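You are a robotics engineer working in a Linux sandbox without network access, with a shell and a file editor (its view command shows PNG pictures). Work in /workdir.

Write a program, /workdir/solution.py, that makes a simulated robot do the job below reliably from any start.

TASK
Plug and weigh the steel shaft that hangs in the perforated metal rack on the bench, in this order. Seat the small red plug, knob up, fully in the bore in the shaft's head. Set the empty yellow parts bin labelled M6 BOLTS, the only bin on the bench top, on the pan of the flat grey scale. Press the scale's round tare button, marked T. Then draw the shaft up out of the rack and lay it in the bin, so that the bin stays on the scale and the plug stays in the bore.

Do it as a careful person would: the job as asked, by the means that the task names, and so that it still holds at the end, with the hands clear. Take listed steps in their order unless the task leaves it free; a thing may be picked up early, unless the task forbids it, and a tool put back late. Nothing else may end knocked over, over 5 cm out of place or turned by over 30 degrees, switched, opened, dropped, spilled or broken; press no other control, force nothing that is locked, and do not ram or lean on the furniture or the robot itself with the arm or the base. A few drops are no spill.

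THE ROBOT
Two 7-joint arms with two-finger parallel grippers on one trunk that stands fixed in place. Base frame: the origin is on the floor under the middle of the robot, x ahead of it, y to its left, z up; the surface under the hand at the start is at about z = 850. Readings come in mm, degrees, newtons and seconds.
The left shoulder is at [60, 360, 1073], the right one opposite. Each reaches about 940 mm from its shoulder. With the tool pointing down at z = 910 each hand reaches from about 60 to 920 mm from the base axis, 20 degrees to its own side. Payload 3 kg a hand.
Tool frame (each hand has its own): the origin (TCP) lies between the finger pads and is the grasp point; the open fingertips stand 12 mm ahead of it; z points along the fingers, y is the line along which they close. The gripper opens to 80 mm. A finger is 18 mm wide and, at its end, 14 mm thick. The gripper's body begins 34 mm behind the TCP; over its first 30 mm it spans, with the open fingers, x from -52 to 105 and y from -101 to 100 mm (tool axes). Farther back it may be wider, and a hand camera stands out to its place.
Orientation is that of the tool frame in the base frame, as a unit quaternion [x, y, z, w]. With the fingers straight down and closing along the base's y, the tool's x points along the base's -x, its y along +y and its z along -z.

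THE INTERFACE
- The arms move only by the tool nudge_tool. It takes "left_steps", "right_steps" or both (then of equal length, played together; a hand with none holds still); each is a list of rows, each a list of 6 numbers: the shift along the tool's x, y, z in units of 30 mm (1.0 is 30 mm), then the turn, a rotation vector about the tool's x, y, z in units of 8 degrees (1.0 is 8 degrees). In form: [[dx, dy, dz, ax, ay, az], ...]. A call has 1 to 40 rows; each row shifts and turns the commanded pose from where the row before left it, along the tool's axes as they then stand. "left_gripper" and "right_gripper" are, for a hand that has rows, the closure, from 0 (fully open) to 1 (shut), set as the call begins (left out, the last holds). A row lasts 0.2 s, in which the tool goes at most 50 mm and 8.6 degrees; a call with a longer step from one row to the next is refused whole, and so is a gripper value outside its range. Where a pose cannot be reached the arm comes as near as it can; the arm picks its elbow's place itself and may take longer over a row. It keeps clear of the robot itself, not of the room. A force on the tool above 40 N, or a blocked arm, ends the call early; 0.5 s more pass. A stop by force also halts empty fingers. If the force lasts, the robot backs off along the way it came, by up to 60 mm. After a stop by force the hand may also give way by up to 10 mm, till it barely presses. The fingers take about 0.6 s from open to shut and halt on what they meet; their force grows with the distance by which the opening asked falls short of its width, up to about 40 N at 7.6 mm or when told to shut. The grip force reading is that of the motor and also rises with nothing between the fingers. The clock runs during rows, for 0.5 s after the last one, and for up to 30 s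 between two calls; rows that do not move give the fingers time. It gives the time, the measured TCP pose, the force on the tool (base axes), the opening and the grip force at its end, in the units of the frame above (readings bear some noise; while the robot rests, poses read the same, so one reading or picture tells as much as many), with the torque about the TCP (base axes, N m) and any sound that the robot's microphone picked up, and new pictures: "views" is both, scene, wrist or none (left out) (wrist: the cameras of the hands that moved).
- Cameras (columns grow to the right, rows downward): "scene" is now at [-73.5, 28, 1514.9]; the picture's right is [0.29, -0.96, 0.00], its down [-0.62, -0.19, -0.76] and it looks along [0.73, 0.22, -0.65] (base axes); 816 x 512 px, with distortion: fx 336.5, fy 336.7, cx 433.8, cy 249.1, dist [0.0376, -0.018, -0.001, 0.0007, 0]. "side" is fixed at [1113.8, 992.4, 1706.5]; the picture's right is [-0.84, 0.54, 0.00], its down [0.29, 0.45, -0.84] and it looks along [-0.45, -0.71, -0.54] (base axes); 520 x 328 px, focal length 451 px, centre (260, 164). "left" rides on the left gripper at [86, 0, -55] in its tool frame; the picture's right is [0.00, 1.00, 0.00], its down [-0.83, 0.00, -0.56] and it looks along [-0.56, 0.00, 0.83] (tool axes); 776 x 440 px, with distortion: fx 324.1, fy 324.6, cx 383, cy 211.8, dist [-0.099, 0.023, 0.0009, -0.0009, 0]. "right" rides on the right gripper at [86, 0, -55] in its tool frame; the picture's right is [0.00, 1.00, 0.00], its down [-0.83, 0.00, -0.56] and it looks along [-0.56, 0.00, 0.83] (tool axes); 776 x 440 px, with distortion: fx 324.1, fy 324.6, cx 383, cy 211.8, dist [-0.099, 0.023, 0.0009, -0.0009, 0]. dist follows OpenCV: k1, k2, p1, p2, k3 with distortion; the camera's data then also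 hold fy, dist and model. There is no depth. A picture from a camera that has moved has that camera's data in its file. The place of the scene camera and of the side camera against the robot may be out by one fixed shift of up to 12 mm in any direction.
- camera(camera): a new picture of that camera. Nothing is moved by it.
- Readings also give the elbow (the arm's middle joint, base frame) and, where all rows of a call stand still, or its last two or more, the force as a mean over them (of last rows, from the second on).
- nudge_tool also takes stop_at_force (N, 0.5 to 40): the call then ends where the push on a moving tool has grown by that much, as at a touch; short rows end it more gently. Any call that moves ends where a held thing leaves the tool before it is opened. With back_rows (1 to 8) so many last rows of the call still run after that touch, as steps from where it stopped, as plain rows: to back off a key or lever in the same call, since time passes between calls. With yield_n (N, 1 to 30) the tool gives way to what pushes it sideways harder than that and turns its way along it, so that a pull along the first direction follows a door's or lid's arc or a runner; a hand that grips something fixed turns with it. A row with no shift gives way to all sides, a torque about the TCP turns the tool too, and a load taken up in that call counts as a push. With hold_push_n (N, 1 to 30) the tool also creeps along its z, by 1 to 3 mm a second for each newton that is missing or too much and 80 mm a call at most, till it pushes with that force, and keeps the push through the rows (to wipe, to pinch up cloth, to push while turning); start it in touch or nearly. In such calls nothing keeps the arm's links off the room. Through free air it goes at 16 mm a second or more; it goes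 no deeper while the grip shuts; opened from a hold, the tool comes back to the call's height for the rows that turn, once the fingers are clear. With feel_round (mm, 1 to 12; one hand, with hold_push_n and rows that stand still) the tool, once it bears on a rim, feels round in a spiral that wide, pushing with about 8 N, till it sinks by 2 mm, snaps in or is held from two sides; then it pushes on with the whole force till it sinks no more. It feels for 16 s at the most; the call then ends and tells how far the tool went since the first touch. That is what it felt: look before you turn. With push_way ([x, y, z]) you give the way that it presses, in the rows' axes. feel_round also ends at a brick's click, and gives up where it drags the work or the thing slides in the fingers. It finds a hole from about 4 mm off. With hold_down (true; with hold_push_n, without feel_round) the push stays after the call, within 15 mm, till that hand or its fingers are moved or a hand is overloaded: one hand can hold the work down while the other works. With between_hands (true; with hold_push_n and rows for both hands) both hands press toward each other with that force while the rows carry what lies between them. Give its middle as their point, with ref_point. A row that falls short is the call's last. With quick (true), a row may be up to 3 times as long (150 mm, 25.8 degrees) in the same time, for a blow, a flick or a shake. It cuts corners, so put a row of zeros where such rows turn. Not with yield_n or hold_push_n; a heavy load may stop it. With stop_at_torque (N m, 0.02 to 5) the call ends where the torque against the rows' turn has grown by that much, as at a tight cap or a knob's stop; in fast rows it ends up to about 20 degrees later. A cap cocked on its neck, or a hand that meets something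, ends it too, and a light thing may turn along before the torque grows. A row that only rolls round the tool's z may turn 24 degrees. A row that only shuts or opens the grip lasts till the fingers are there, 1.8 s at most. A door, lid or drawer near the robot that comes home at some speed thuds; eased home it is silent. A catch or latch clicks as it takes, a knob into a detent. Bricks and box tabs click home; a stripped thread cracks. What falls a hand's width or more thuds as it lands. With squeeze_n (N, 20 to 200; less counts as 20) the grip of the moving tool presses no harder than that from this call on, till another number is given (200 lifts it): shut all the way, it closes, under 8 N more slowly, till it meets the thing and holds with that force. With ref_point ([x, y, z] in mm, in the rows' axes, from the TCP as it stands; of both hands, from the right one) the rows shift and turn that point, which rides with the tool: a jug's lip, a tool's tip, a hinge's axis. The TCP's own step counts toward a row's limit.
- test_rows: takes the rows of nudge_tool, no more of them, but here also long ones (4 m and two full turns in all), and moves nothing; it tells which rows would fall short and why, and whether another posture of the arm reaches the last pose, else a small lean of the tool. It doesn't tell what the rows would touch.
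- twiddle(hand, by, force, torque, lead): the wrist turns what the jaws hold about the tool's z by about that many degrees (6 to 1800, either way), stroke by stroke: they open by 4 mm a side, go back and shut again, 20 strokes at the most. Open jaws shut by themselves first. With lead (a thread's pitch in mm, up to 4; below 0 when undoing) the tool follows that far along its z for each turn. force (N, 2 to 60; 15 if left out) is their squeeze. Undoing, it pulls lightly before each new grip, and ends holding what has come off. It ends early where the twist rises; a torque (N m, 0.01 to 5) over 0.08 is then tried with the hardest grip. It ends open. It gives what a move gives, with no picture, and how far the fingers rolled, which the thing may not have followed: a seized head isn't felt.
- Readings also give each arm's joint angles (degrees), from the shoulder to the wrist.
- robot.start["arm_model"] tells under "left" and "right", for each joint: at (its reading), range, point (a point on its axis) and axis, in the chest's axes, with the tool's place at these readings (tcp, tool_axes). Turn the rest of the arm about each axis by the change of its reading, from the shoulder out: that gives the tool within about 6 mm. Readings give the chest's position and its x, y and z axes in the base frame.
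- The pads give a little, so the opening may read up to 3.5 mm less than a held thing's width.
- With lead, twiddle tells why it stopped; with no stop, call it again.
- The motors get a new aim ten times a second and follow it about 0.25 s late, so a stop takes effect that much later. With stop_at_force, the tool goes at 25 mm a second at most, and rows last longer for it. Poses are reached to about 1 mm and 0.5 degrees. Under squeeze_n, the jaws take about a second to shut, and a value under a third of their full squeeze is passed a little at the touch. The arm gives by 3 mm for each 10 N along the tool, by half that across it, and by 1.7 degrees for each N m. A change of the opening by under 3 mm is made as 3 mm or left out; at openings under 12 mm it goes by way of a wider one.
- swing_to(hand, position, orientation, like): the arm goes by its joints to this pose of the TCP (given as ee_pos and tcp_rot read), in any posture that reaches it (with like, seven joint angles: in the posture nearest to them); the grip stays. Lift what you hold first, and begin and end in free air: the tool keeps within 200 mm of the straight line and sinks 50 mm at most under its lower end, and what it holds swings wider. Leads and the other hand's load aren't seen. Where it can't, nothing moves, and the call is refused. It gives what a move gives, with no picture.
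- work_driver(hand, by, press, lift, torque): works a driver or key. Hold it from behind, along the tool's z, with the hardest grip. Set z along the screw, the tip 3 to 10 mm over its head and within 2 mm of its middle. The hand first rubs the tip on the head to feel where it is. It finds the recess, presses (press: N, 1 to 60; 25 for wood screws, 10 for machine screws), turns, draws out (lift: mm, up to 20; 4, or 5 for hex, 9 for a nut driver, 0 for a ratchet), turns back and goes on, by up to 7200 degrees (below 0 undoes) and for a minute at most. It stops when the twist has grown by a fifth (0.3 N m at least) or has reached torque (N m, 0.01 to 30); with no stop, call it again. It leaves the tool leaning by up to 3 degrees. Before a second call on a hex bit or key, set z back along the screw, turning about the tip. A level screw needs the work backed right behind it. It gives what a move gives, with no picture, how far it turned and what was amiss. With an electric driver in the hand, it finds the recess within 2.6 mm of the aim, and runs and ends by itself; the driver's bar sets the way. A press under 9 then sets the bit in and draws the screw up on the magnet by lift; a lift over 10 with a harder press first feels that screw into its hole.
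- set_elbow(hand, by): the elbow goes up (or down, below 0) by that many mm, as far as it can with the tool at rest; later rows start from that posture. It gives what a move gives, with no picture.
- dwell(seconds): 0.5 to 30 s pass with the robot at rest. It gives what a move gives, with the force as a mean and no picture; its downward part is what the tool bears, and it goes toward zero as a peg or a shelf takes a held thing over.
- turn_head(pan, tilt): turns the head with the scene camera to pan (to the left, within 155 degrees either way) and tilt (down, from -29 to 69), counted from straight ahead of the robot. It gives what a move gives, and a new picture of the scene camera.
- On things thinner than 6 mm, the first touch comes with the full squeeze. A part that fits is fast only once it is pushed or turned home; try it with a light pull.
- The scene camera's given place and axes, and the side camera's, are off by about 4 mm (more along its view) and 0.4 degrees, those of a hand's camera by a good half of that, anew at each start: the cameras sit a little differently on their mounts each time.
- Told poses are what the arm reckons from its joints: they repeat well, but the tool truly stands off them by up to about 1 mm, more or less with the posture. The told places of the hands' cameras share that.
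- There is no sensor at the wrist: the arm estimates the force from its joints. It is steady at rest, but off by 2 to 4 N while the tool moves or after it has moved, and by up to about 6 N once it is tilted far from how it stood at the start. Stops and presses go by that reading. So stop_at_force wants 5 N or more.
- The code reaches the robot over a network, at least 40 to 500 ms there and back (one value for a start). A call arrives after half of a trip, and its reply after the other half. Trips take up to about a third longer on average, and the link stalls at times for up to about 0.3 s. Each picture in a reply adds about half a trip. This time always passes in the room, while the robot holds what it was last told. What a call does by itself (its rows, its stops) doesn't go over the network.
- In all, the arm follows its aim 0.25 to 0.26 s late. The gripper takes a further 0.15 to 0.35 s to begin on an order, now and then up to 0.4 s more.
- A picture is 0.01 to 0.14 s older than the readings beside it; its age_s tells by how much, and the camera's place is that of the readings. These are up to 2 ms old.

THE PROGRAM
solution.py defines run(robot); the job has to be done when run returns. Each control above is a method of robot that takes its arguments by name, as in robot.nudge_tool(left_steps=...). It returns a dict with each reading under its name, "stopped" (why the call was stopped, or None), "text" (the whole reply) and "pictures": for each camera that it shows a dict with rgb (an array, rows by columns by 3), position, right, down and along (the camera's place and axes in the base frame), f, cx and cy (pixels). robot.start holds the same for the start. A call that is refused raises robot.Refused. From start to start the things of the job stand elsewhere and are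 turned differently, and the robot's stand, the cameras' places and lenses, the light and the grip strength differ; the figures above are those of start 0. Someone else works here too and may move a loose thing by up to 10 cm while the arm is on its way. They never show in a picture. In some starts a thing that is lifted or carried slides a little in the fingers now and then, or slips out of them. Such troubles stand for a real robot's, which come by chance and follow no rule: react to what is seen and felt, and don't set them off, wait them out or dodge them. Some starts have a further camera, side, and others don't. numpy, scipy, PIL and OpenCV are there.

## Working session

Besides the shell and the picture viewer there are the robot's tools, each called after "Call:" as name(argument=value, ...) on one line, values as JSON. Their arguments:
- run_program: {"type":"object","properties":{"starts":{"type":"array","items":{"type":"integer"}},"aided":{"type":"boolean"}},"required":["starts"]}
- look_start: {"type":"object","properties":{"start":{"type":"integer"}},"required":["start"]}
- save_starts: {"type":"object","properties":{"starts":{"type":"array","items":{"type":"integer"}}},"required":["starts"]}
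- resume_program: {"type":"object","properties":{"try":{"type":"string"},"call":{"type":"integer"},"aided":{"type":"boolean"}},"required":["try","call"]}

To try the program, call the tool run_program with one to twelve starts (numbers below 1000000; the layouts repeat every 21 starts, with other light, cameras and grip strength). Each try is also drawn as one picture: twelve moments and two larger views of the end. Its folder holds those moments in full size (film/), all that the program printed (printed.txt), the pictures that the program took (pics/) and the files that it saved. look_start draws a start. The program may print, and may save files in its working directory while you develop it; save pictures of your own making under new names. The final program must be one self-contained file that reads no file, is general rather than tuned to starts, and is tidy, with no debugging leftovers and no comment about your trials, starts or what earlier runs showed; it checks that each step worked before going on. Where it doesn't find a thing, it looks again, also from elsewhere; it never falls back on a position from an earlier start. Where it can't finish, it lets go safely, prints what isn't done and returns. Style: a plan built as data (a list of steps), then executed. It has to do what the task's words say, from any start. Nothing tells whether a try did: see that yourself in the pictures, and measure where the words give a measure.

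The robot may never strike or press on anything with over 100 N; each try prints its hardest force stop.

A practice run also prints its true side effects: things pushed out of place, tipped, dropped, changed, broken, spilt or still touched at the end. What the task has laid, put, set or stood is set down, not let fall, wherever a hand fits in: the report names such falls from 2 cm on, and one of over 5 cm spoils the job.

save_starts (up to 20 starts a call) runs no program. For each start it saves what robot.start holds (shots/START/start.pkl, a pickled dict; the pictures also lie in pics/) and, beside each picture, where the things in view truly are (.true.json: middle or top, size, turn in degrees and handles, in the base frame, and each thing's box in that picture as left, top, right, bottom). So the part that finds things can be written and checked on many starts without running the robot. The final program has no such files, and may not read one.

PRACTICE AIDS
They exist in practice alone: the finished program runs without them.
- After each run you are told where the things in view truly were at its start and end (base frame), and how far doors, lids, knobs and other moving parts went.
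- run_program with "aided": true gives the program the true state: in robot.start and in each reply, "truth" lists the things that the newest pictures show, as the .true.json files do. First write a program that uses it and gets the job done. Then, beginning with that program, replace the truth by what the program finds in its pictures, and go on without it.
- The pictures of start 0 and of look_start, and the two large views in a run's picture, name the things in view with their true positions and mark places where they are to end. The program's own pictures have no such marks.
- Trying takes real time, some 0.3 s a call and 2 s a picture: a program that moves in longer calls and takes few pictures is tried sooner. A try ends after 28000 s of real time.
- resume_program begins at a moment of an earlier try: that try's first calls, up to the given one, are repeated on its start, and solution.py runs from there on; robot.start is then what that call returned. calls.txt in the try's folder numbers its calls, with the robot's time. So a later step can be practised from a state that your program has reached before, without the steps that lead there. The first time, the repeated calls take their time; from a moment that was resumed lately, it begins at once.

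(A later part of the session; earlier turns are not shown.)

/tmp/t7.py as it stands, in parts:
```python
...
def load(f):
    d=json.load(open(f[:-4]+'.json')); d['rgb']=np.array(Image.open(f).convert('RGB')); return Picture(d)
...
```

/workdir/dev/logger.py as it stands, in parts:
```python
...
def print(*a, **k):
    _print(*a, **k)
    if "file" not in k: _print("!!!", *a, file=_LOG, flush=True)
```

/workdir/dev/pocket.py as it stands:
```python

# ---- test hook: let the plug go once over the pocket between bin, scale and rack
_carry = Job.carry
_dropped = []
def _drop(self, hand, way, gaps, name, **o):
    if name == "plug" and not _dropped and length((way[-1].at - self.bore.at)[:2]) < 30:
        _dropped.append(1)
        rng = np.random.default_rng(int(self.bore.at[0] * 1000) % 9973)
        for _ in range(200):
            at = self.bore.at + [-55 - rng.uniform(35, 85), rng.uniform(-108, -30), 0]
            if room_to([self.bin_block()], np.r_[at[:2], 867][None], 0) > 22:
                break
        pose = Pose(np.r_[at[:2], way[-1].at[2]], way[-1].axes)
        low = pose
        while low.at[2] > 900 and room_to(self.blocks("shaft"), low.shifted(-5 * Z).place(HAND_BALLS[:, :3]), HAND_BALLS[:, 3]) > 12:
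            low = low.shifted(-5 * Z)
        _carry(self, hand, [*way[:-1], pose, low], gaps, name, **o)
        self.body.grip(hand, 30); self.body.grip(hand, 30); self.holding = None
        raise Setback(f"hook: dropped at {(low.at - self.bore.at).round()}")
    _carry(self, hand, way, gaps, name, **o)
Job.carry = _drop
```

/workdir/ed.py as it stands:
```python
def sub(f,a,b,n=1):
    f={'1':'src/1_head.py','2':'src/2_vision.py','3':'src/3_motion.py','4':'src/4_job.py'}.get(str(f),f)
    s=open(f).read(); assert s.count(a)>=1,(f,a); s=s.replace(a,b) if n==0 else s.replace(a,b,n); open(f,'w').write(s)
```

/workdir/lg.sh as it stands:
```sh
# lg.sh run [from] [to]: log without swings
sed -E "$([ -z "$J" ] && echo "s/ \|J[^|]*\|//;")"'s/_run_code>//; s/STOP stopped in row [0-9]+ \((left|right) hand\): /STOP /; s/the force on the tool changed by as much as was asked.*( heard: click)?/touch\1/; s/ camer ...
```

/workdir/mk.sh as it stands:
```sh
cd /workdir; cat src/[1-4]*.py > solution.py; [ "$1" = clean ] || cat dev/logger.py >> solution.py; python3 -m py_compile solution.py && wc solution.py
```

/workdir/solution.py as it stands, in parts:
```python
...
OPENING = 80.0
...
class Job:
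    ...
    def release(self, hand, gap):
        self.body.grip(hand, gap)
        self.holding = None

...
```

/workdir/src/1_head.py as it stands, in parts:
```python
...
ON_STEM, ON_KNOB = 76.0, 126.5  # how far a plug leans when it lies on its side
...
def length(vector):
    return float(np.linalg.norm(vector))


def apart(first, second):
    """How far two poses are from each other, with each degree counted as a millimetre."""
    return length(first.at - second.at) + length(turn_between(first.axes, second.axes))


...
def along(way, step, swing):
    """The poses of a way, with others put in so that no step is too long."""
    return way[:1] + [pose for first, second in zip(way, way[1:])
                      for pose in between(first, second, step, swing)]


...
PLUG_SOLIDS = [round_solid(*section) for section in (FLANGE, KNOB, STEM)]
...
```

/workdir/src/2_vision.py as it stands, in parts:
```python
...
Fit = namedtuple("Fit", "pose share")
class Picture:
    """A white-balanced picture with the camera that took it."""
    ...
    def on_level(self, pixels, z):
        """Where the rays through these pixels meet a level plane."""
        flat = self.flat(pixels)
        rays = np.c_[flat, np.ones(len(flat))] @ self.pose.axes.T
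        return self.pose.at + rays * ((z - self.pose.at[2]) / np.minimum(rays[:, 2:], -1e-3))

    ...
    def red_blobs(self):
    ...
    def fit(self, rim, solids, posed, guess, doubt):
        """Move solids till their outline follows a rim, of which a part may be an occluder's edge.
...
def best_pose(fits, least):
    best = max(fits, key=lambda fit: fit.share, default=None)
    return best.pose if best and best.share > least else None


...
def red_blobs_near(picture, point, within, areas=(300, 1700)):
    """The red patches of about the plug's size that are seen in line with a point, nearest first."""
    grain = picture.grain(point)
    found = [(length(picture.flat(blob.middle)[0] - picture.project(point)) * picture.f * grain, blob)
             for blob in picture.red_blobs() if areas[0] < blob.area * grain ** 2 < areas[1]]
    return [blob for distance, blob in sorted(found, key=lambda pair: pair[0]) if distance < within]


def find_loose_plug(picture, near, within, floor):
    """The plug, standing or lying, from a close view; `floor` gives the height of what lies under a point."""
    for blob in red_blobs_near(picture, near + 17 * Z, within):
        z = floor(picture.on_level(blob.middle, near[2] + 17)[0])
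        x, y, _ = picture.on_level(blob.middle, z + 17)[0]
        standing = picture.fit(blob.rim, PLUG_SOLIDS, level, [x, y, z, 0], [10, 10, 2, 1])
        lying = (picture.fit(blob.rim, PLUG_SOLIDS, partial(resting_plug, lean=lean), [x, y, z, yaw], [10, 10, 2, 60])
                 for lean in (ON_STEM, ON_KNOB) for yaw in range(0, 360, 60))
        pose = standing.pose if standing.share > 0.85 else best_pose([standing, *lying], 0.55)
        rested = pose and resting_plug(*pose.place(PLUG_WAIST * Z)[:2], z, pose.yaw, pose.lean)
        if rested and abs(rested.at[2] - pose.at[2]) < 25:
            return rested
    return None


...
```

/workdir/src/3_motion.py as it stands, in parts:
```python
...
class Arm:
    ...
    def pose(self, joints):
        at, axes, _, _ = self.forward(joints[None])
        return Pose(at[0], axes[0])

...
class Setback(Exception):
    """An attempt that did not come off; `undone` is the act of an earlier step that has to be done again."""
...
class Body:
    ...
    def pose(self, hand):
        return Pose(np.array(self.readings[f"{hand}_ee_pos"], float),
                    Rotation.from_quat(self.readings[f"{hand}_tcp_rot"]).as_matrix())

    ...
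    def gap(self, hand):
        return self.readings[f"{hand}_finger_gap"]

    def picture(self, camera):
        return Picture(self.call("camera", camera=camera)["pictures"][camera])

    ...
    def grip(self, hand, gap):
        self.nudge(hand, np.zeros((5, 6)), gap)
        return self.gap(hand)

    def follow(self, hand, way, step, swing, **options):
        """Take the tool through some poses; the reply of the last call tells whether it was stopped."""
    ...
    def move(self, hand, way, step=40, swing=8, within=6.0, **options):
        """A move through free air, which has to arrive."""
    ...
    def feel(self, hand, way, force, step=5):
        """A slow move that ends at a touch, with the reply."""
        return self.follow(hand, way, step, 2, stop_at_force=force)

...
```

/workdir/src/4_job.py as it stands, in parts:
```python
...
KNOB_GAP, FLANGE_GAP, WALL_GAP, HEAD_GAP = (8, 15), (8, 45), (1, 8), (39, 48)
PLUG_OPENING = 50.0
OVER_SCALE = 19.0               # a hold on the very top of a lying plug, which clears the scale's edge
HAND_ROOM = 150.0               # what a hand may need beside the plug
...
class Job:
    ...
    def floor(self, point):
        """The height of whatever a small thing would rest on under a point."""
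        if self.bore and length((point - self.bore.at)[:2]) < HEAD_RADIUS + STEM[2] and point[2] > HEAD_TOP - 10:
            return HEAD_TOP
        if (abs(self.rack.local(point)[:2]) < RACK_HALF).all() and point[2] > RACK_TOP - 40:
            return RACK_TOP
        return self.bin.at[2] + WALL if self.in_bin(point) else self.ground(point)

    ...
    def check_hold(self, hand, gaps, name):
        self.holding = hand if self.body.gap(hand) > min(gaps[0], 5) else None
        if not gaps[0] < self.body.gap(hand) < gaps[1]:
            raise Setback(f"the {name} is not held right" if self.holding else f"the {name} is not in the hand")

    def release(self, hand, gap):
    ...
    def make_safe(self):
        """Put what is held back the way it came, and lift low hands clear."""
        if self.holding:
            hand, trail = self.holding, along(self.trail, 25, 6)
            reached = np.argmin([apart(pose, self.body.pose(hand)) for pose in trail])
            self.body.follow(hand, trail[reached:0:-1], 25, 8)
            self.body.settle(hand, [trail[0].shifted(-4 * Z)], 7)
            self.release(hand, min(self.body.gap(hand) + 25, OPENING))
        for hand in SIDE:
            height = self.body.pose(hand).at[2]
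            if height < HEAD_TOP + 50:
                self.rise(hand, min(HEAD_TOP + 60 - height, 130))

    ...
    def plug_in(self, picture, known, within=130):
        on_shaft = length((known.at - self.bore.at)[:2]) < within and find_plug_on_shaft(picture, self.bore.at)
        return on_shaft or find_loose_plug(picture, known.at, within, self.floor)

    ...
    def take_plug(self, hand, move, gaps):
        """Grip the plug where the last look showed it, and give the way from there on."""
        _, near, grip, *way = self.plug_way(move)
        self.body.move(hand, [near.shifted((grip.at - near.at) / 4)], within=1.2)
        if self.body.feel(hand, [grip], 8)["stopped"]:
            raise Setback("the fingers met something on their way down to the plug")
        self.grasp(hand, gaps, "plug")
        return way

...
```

```bash
cd /workdir && grep -n '!!! lay' runs/042_start14/log.txt; sh lg.sh 042_start14 105 122 | cut -c1-200
```

```text
158:!!! lay the shaft in the bin: the shaft is not held right
105 t=193 close_up>inspect>picture 'right'}
      find_scale -> [ 569.5 -126.5  868. ] yaw 1.8 (0.7s)
      text_width -> 29.0 (0.0s)
      choose(114) -> ('right', 16, 'azimuth=3 spin=180 early=0') (1.0s)
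107 t=198 close_up>inspect>picture 'right'}
        share 0.93/0.65
      find_bin -> [ 581.8 -130.8  868. ] yaw -89.6 (0.1s)
109 t=201 lay_shaft>begin>can_follow test ok
110 t=201 attempt>lay_shaft>picture 'right'}
111 t=204 attempt>lay_shaft>move r [ 716.    81.8 1039.6] F[ 2.4 -1.1  0.2] g80.0
112 t=206 attempt>lay_shaft>feel r [ 746.5   83.  1022.1] F[ 1.3 -0.8  0.9] g80.0
113 t=209 lay_shaft>grasp>grip r [ 747.1   83.4 1022.2] F[ 3.3 -0.1  1. ] g43.2
114 t=210 _drop>carry>move r [ 746.    83.4 1129.6] F[ 0.4  1.2 -1. ] g23.0 STOP the held thing left the tool; the commanded pose is now the measured one
!!! lay the shaft in the bin: the shaft is not held right
115 t=212 attempt>make_safe r [ 747.5   83.  1069.4] F[ 4.  -2.3 33.8] g0.0
116 t=213 make_safe>settle>feel r [ 748.    83.2 1069.7] F[2.3 0.5 2.2] g0.0 STOP the force on the tool passed its limit at 43 N (the readings are from after the
117 t=214 make_safe>settle>feel r [ 748.    83.6 1069.6] F[2.5 0.3 0.8] g0.0 STOP touch
118 t=216 make_safe>release>grip r [ 747.9   83.6 1068.7] F[ 2.4  0.6 -0.7] g25.0
119 t=218 attempt>make_safe>rise r [ 748.5   82.9 1098.6] F[ 1.6  1.3 -1. ] g25.0
      choose(114) -> ('right', 16, 'azimuth=-12 spin=180 early=0') (1.2s)
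121 t=221 close_up>inspect>picture 'right'}
        share 0.92/0.65
      find_bin -> [ 586.3 -128.9  868. ] yaw -89.3 (0.1s)
```

```bash
cd /workdir && python3 - <<'EOF'
import cv2,numpy as np,sys
sys.path.insert(0,'/workdir')
from tp import *
from PIL import Image
def pic(p):
    d=json.load(open(p+'.json')); d['rgb']=np.array(Image.open(p+'.png').convert('RGB')); return Picture(d)
T=[]
for run,n in [('042_start3','074_left'),('042_start3','081_right'),('042_start3','089_left'),('042_start3','095_right'),('042_start2','063_right'),('042_start2','069_right')]:
    p=f'runs/{run}/pics/{n}'; P=pic(p); b=P.red_blobs()[0]; im=cv2.imread(p+'.png'); x,y=b.middle.astype(int)
    h=70 if run=='042_start3' else 150
    im=cv2.copyMakeBorder(im,200,200,200,200,0)[y+200-h:y+200+h,x+200-h:x+200+h]; T.append(cv2.resize(im,(450,450),interpolation=cv2.INTER_CUBIC))
    z=868 if run=='042_start3' else 850
    X0,Y0,_=P.on_level(b.middle,z+17)[0]
    F=[P.fit(b.rim, PLUG_SOLIDS, partial(resting_plug, lean=lean), [X0, Y0, z, yaw], [10, 10, 2, 60]) for lean in (ON_STEM, ON_KNOB) for yaw in range(0, 360, 60)]
    print(n,' '.join('%.0f/%.0f:%.2f'%(f.pose.lean,f.pose.yaw,f.share) for f in F))
cv2.imwrite('/tmp/m.png',np.vstack([np.hstack(T[:3]),np.hstack(T[3:])]))
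EOF
```

```text
Traceback (most recent call last):
  File "<stdin>", line 9, in <module>
  File "<stdin>", line 6, in pic
FileNotFoundError: [Errno 2] No such file or directory: 'runs/042_start3/pics/074_left.json'
```

View /tmp/m.png

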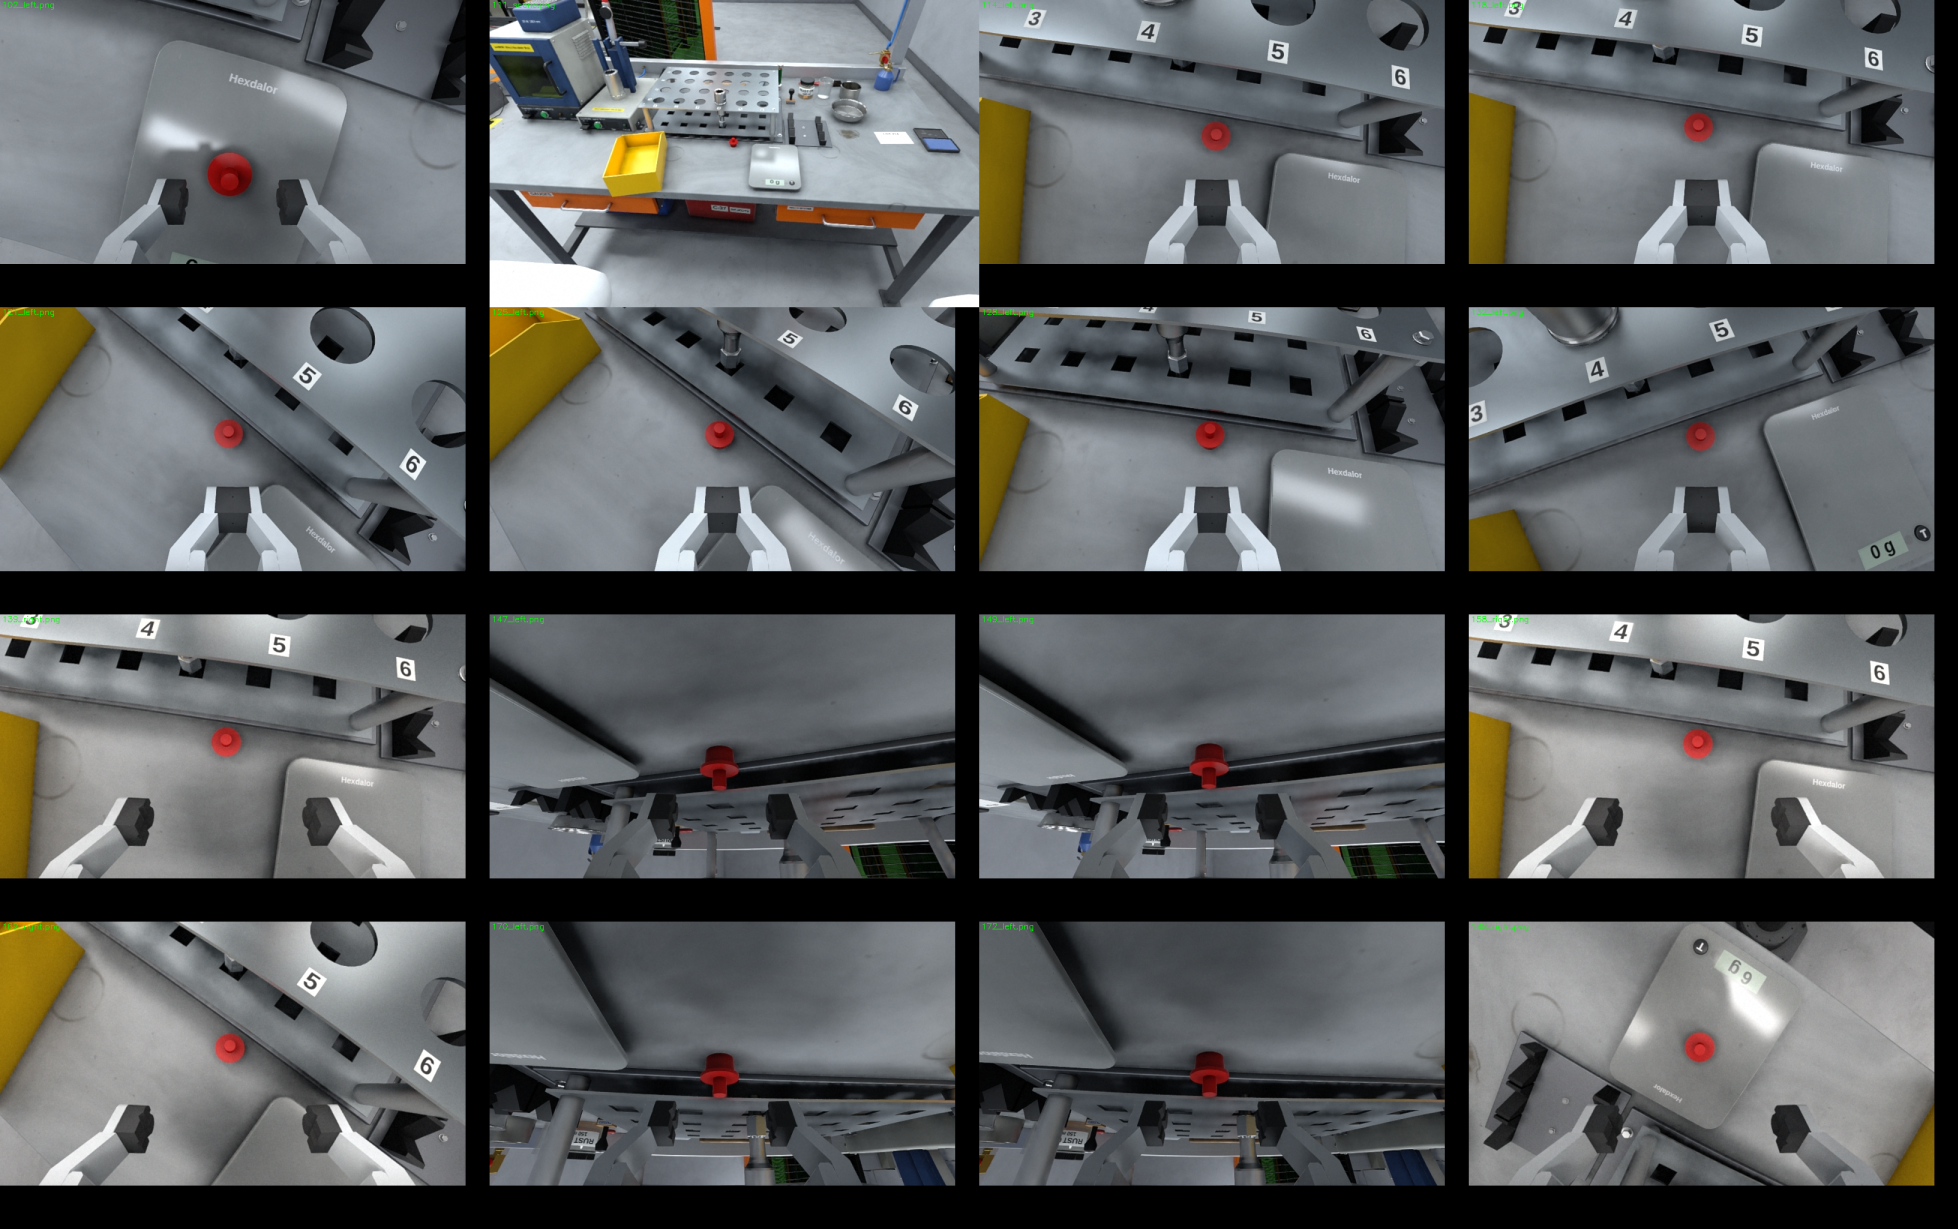

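```bash
cd /workdir && ls runs/042_start3/pics | grep png | sed -n 12,26p | tr '\n' ' '; ls runs/042_start2/pics | grep png | sed -n 12,22p | tr '\n' ' '; rm /tmp/m.png; cat > /tmp/t11.py <<'EOF'
import cv2,numpy as np,sys
sys.path.insert(0,'/workdir')
from tp import *
from PIL import Image
def pic(p):
    d=json.load(open(p+'.json')); d['rgb']=np.array(Image.open(p+'.png').convert('RGB')); return Picture(d)
def near(run,n):
    return min((f[:-4] for f in glob.glob(f'runs/{run}/pics/*.png')),key=lambda f:abs(int(f.split('/')[-1][:3])-n))
T=[]
for run,n in [('042_start3',74),('042_start3',81),('042_start3',89),('042_start3',95),('042_start2',63),('042_start2',69)]:
    p=near(run,n); P=pic(p); b=P.red_blobs()[0]; im=cv2.imread(p+'.png'); x,y=b.middle.astype(int)
    h=70 if run=='042_start3' else 190
    im=cv2.copyMakeBorder(im,200,200,200,200,0)[y+200-h:y+200+h,x+200-h:x+200+h]; T.append(cv2.resize(im,(400,400),interpolation=cv2.INTER_CUBIC))
    z=868 if run=='042_start3' else 850
    X0,Y0,_=P.on_level(b.middle,z+17)[0]
    F=[P.fit(b.rim, PLUG_SOLIDS, partial(resting_plug, lean=lean), [X0, Y0, z, yaw], [10, 10, 2, 60]) for lean in (ON_STEM, ON_KNOB) for yaw in range(0, 360, 60)]
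    print(p[-9:],' '.join('%.0f/%.0f:%.2f'%(f.pose.lean,f.pose.yaw,f.share) for f in F))
cv2.imwrite('/tmp/m.png',np.vstack([np.hstack(T[:3]),np.hstack(T[3:])]))
EOF
python3 /tmp/t11.py
```

```text
048_left.png 050_left.png 055_left.png 076_right.png 078_right.png 095_left.png 103_right.png 113_left.png 120_right.png 126_right.png 132_right.png 136_right.png 142_right.png 147_right.png 152_right.png 046_left.png 051_left.png 056_left.png 078_right.png 080_right.png 088_right.png 094_right.png 096_right.png 106_left.png 114_right.png 122_right.png 076_right 76/-53:0.51 76/103:0.31 76/118:0.36 76/118:0.36 76/-131:0.25 76/-53:0.51 126/40:0.27 126/154:0.35 126/154:0.35 126/154:0.35 126/-97:0.29 126/-97:0.29
078_right 76/-51:0.52 76/104:0.30 76/117:0.33 76/117:0.33 76/-131:0.25 76/-51:0.51 126/40:0.28 126/156:0.35 126/156:0.35 126/156:0.35 126/-98:0.30 126/-98:0.30
/095_left 76/-17:0.41 76/59:0.40 76/119:0.39 76/-162:0.36 76/-94:0.86 76/-94:0.86 126/-48:0.33 126/50:0.48 126/116:0.43 126/-142:0.29 126/-142:0.29 126/-48:0.33
/095_left 76/-17:0.41 76/59:0.40 76/119:0.39 76/-162:0.36 76/-94:0.86 76/-94:0.86 126/-48:0.33 126/50:0.48 126/116:0.43 126/-142:0.29 126/-142:0.29 126/-48:0.33Traceback (most recent call last):
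  File "/tmp/t11.py", line 11, in <module>
    p=near(run,n); P=pic(p); b=P.red_blobs()[0]; im=cv2.imread(p+'.png'); x,y=b.middle.astype(int)
                               ~~~~~~~~~~~~~^^^
IndexError: list index out of range
```

```bash
cd /workdir && sed -i "s/for run,n in \[.*/for run,n in [('042_start3',95),('042_start3',103),('042_start3',113),('042_start3',120),('042_start2',80),('042_start2',88)]:/" /tmp/t11.py && python3 /tmp/t11.py
```

```text
/095_left 76/-17:0.41 76/59:0.40 76/119:0.39 76/-162:0.36 76/-94:0.86 76/-94:0.86 126/-48:0.33 126/50:0.48 126/116:0.43 126/-142:0.29 126/-142:0.29 126/-48:0.33
103_right 76/-94:0.91 76/67:0.56 76/103:0.54 76/-95:0.91 76/-94:0.91 76/-94:0.91 126/83:0.95 126/86:0.96 126/86:0.96 126/86:0.96 126/-110:0.30 126/-47:0.39
/113_left 76/62:0.55 76/62:0.55 76/110:0.58 76/-168:0.20 76/-95:0.86 76/-95:0.86 126/-13:0.23 126/57:0.31 126/112:0.31 126/178:0.23 126/-93:0.60 126/-93:0.60
120_right 76/-22:0.46 76/55:0.41 76/121:0.43 76/-155:0.40 76/-95:0.93 76/-95:0.93 126/-35:0.36 126/56:0.48 126/110:0.50 126/-149:0.38 126/-89:0.69 126/-89:0.69
080_right 76/-6:0.26 76/44:0.21 76/101:0.79 76/178:0.29 76/-105:0.24 76/-45:0.28 126/-0:0.15 126/54:0.15 126/105:0.31 126/106:0.30 126/-119:0.32 126/-46:0.24
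088_right 76/24:0.44 76/43:0.38 76/99:0.91 76/172:0.40 76/-111:0.41 76/-53:0.39 126/42:0.29 126/43:0.30 126/151:0.29 126/151:0.29 126/-115:0.42 126/-43:0.43
```

View /tmp/m.png

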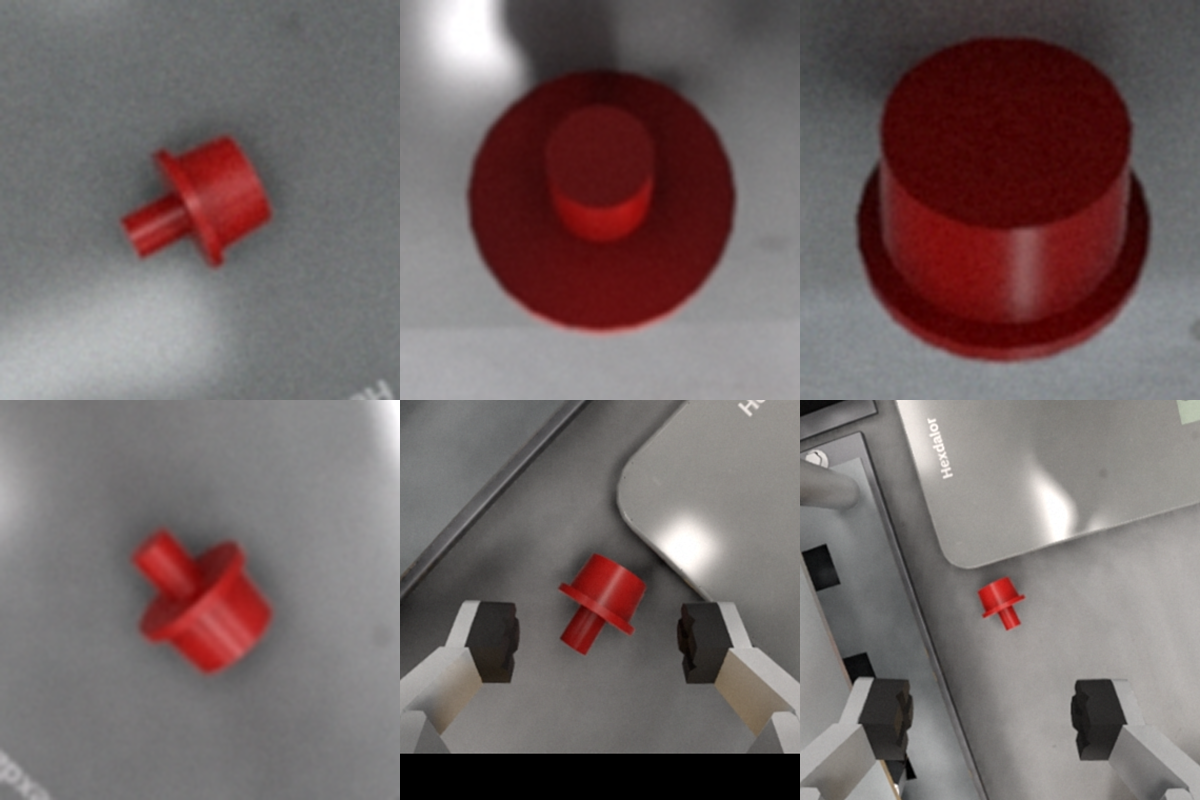

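```bash
cd /workdir && cat > /tmp/e.py <<'EOF'
from ed import sub
sub(2,'''def find_loose_plug(picture, near, within, floor):
    """The plug, standing or lying, from a close view; `floor` gives the height of what lies under a point."""
    for blob in red_blobs_near(picture, near + 17 * Z, within):
        z = floor(picture.on_level(blob.middle, near[2] + 17)[0])
''','''def find_loose_plug(picture, known, within, floor):
    """The plug, standing or lying, from a close view; `floor` gives the height of what lies under a point.

    Seen end on it could point either way, and is taken to point the way it was known to."""
    for blob in red_blobs_near(picture, known.at + 17 * Z, within):
        z = floor(picture.on_level(blob.middle, known.at[2] + 17)[0])
''')
sub(2,'''        pose = standing.pose if standing.share > 0.85 else best_pose([standing, *lying], 0.55)
''','''        pose = standing.pose if standing.share > 0.85 else best_pose(
            [Fit(pose, share + 0.06 * pose.axes[:, 2] @ known.axes[:, 2]) for pose, share in (standing, *lying)], 0.58)
''')
sub(4,"find_loose_plug(picture, known.at, within, self.floor)","find_loose_plug(picture, known, within, self.floor)")
sub(4,'''        if self.body.feel(hand, [grip], 8)["stopped"]:
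            raise Setback("the fingers met something on their way down to the plug")
''','''        touched = self.body.feel(hand, [grip], 8)["stopped"]
        if touched and (move.goal == "bore" or length(self.body.pose(hand).at - grip.at) > 10):
            raise Setback("the fingers met something on their way down to the plug")
''')
sub(4,'''        self.holding = hand if self.body.gap(hand) > min(gaps[0], 5) else None
        if not gaps[0] < self.body.gap(hand) < gaps[1]:
            raise Setback(f"the {name} is not held right" if self.holding else f"the {name} is not in the hand")
''','''        self.holding = hand if self.body.gap(hand) > EMPTY_GAP else None
        if not gaps[0] < self.body.gap(hand) < gaps[1]:
            raise Setback(f"the fingers have no good hold of the {name}")
''')
sub(4,'''        if self.holding:
            hand, trail = self.holding, along(self.trail, 25, 6)
            reached = np.argmin([apart(pose, self.body.pose(hand)) for pose in trail])
            self.body.follow(hand, trail[reached:0:-1], 25, 8)
''','''        hand, self.holding = self.holding, None
        if hand and self.body.grip(hand, 0) > EMPTY_GAP:        # fingers that lost a thing may still be closing
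            trail = along(self.trail, 25, 6)
            reached = np.argmin([apart(pose, self.body.pose(hand)) for pose in trail])
            self.body.follow(hand, trail[reached:0:-1], 25, 8, stop_at_force=20)
''')
sub(4,'''PLUG_OPENING = 50.0
''','''EMPTY_GAP = 1.0
PLUG_OPENING = 50.0
''')
EOF
PYTHONPATH=. python3 /tmp/e.py && sh mk.sh && grep -h -A3 "left the tool" runs/0[234]*/log.txt | grep -o "> *[a-z_]*>move.*g[0-9.]*\|make_safe.* g[0-9.]*" | sed 's/ [lr] \[.*\] / /' | sort | uniq -c | sort -k2 | head -40
```

```text
 1642  9912 82391 solution.py
      1 >carry>move g0.0 |J-4,-13,-17,146,-5,47,-108| STOP stopped in row 10 (left hand): the held thing
      1 >carry>move g0.0 |J10,-26,-11,149,85,22,76| STOP stopped in row 4 (right hand): the held thing
      1 >carry>move g0.0 |J11,-2,2,139,0,42,-53| STOP stopped in row 4 (left hand): the held thing
      1 >carry>move g0.0 |J11,10,-6,110,-88,8,-86| STOP stopped in row 4 (left hand): the held thing
      1 >carry>move g0.0 |J11,13,10,108,88,8,-95| STOP stopped in row 4 (right hand): the held thing
      1 >carry>move g0.0 |J13,-1,11,139,-0,43,-66| STOP stopped in row 8 (left hand): the held thing
      1 >carry>move g0.0 |J14,10,-2,111,-83,27,-81| STOP stopped in row 4 (left hand): the held thing
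      1 >carry>move g0.0 |J14,9,-2,111,-81,27,-83| STOP stopped in row 4 (left hand): the held thing
      1 >carry>move g0.0 |J15,-11,1,150,0,41,-74| STOP stopped in row 37 (left hand): the held thing
      1 >carry>move g0.0 |J15,10,-3,110,-81,27,-83| STOP stopped in row 4 (left hand): the held thing
      1 >carry>move g0.0 |J19,24,4,104,-2,53,8| STOP stopped in row 5 (left hand): the held thing
      1 >carry>move g0.0 |J2,-25,12,146,-81,22,-80| STOP stopped in row 5 (left hand): the held thing
      1 >carry>move g0.0 |J20,-1,7,138,0,42,-73| STOP stopped in row 5 (right hand): the held thing
      1 >carry>move g0.0 |J21,19,-6,102,1,29,-178| STOP stopped in row 18 (left hand): the held thing
      1 >carry>move g0.0 |J22,-0,4,138,0,43,-64| STOP stopped in row 6 (left hand): the held thing
      1 >carry>move g0.0 |J23,6,5,130,-1,44,-2| STOP stopped in row 7 (left hand): the held thing
      1 >carry>move g0.0 |J24,-22,1,158,3,59,6| STOP stopped in row 4 (right hand): the held thing
      1 >carry>move g0.0 |J24,12,-7,107,-74,43,-78| STOP stopped in row 4 (left hand): the held thing
      1 >carry>move g0.0 |J24,3,6,134,-0,43,-62| STOP stopped in row 5 (right hand): the held thing
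      1 >carry>move g0.0 |J25,-20,2,157,4,58,6| STOP stopped in row 5 (right hand): the held thing
      1 >carry>move g0.0 |J29,-0,-3,138,0,42,-70| STOP stopped in row 10 (right hand): the held thing
      1 >carry>move g0.0 |J30,-3,0,141,0,42,-10| STOP stopped in row 4 (left hand): the held thing
      1 >carry>move g0.0 |J30,17,-6,101,-77,26,-86| STOP stopped in row 4 (right hand): the held thing
      1 >carry>move g0.0 |J31,25,-9,88,-59,76,-72| STOP stopped in row 4 (left hand): the held thing
      1 >carry>move g0.0 |J31,28,-10,84,-61,60,-81| STOP stopped in row 4 (left hand): the held thing
      1 >carry>move g0.0 |J40,40,-11,70,-54,27,-107| STOP stopped in row 4 (right hand): the held thing
      1 >carry>move g0.0 |J41,-0,9,138,-0,42,57| STOP stopped in row 6 (left hand): the held thing
      1 >carry>move g0.0 |J42,40,6,65,-13,46,-162| STOP stopped in row 5 (right hand): the held thing
      1 >carry>move g0.0 |J44,2,7,135,0,43,58| STOP stopped in row 6 (left hand): the held thing
      1 >carry>move g0.0 |J48,34,-13,77,-60,43,-92| STOP stopped in row 4 (right hand): the held thing
      1 >carry>move g0.0 |J57,28,-7,107,-39,29,-102| STOP stopped in row 4 (left hand): the held thing
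      1 >carry>move g0.0 |J58,38,-10,71,-58,44,-94| STOP stopped in row 4 (right hand): the held thing
      1 >carry>move g0.0 |J63,38,-11,70,-58,44,-95| STOP stopped in row 4 (right hand): the held thing
      1 >carry>move g0.0 |J7,31,11,108,-33,13,-148| STOP stopped in row 9 (right hand): the held thing
      1 >carry>move g0.0 |J70,15,-3,117,0,48,-31| STOP stopped in row 8 (right hand): the held thing
      1 >carry>move g0.0 |J74,-28,-24,156,-18,66,-11| STOP stopped in row 8 (right hand): the held thing
      1 >carry>move g0.0 |J9,-6,4,145,1,42,-77| STOP stopped in row 5 (left hand): the held thing
      1 >carry>move g23.0 |J42,30,-11,84,-64,25,-97| STOP stopped in row 4 (right hand): the held thing
      2 make_safe g0.0
      1 make_safe>release>grip g25.0
```

```bash
cd /workdir && cat > /tmp/e.py <<'EOF'
from ed import sub
sub(4,'''        hand, self.holding = self.holding, None
''','''        hand = self.holding
''')
sub(4,'''            self.release(hand, min(self.body.gap(hand) + 25, OPENING))
''','''            self.release(hand, min(self.body.gap(hand) + 25, OPENING))
        self.holding = None
''')
EOF
PYTHONPATH=. python3 /tmp/e.py && sh mk.sh && cat dev/pocket.py >> solution.py && echo 'PLAN[4:] = []' >> solution.py && python3 -m py_compile solution.py; grep -c "back=\|score" runs/042_start*/log.txt | head -0; grep -h "choose.*goal=pan" runs/042_start*/log.txt | cut -c1-150 | sort | uniq | head -40
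```

```text
 1643  9913 82399 solution.py
      choose(352) -> ('right', -30, 'hold=10/131@[-4.1  2.  21.9] pick=0 goal=pan put=180 lean=76 steep=0 slant=0') (0.6s)
      choose(368) -> ('right', -18, 'hold=10/131@[-4.1  2.  21.9] pick=0 goal=pan put=180 lean=76 steep=0 slant=0') (0.7s)
      choose(368) -> ('right', -45, 'hold=10/131@[-4.1  2.  21.9] pick=0 goal=pan put=180 lean=76 steep=0 slant=0') (0.8s)
      choose(368) -> ('right', -48, 'hold=10/131@[-4.1  2.  21.9] pick=0 goal=pan put=180 lean=76 steep=0 slant=0') (0.7s)
      choose(368) -> ('right', -60, 'hold=10/131@[-4.1  2.  21.9] pick=0 goal=pan put=180 lean=76 steep=0 slant=0') (0.7s)
      choose(368) -> ('right', -72, 'hold=10/131@[-4.1  2.  21.9] pick=0 goal=pan put=180 lean=76 steep=0 slant=0') (0.8s)
      choose(384) -> ('right', -15, 'hold=10/131@[-4.1  2.  21.9] pick=0 goal=pan put=180 lean=76 steep=0 slant=0') (0.7s)
      choose(384) -> ('right', -39, 'hold=10/131@[-4.1  2.  21.9] pick=0 goal=pan put=180 lean=76 steep=0 slant=0') (0.7s)
      choose(384) -> ('right', -69, 'hold=10/131@[-4.1  2.  21.9] pick=0 goal=pan put=180 lean=76 steep=0 slant=0') (0.7s)
      choose(392) -> ('left', 10, 'hold=0/156@[ 0.   0.  35.6] pick=-19 goal=pan put=-30 lean=0 steep=0 slant=4') (1.0s)
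      choose(392) -> ('right', -1, 'hold=0/147@[ 0.  0. 36.] pick=2 goal=pan put=75 lean=0 steep=0 slant=4') (0.9s)
      choose(392) -> ('right', 21, 'hold=-180/150@[ 0.   0.  35.9] pick=-27 goal=pan put=27 lean=0 steep=0 slant=0') (0.9s)
      choose(392) -> ('right', 5, 'hold=0/156@[ 0.   0.  35.6] pick=5 goal=pan put=25 lean=0 steep=0 slant=4') (1.0s)
      choose(400) -> ('right', -26, 'hold=10/131@[-4.1  2.  21.9] pick=0 goal=pan put=180 lean=76 steep=0 slant=0') (0.9s)
      choose(400) -> ('right', -56, 'hold=10/131@[-4.1  2.  21.9] pick=0 goal=pan put=180 lean=76 steep=0 slant=0') (0.9s)
      choose(400) -> ('right', -7, 'hold=10/131@[-4.1  2.  21.9] pick=0 goal=pan put=180 lean=76 steep=0 slant=0') (1.0s)
      choose(400) -> ('right', 1, 'hold=9/132@[-4.1  1.9 22. ] pick=0 goal=pan put=180 lean=76 steep=0 slant=0') (1.0s)
      choose(832) -> ('left', 1, 'hold=115/65@[-4.7  2.7 15.4] pick=0 goal=pan put=180 lean=126 steep=0 slant=4') (1.7s)
      choose(832) -> ('right', 12, 'hold=27/95@[-5.7 -1.9 18.5] pick=0 goal=pan put=270 lean=76 steep=0 slant=4') (2.2s)
      choose(832) -> ('right', 3, 'hold=-33/93@[-5.4  2.6 18.3] pick=0 goal=pan put=135 lean=76 steep=0 slant=4') (1.8s)
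      choose(832) -> ('right', 4, 'hold=-2/34@[-3.3 -0.1 13. ] pick=0 goal=pan put=90 lean=126 steep=0 slant=4') (1.9s)
```

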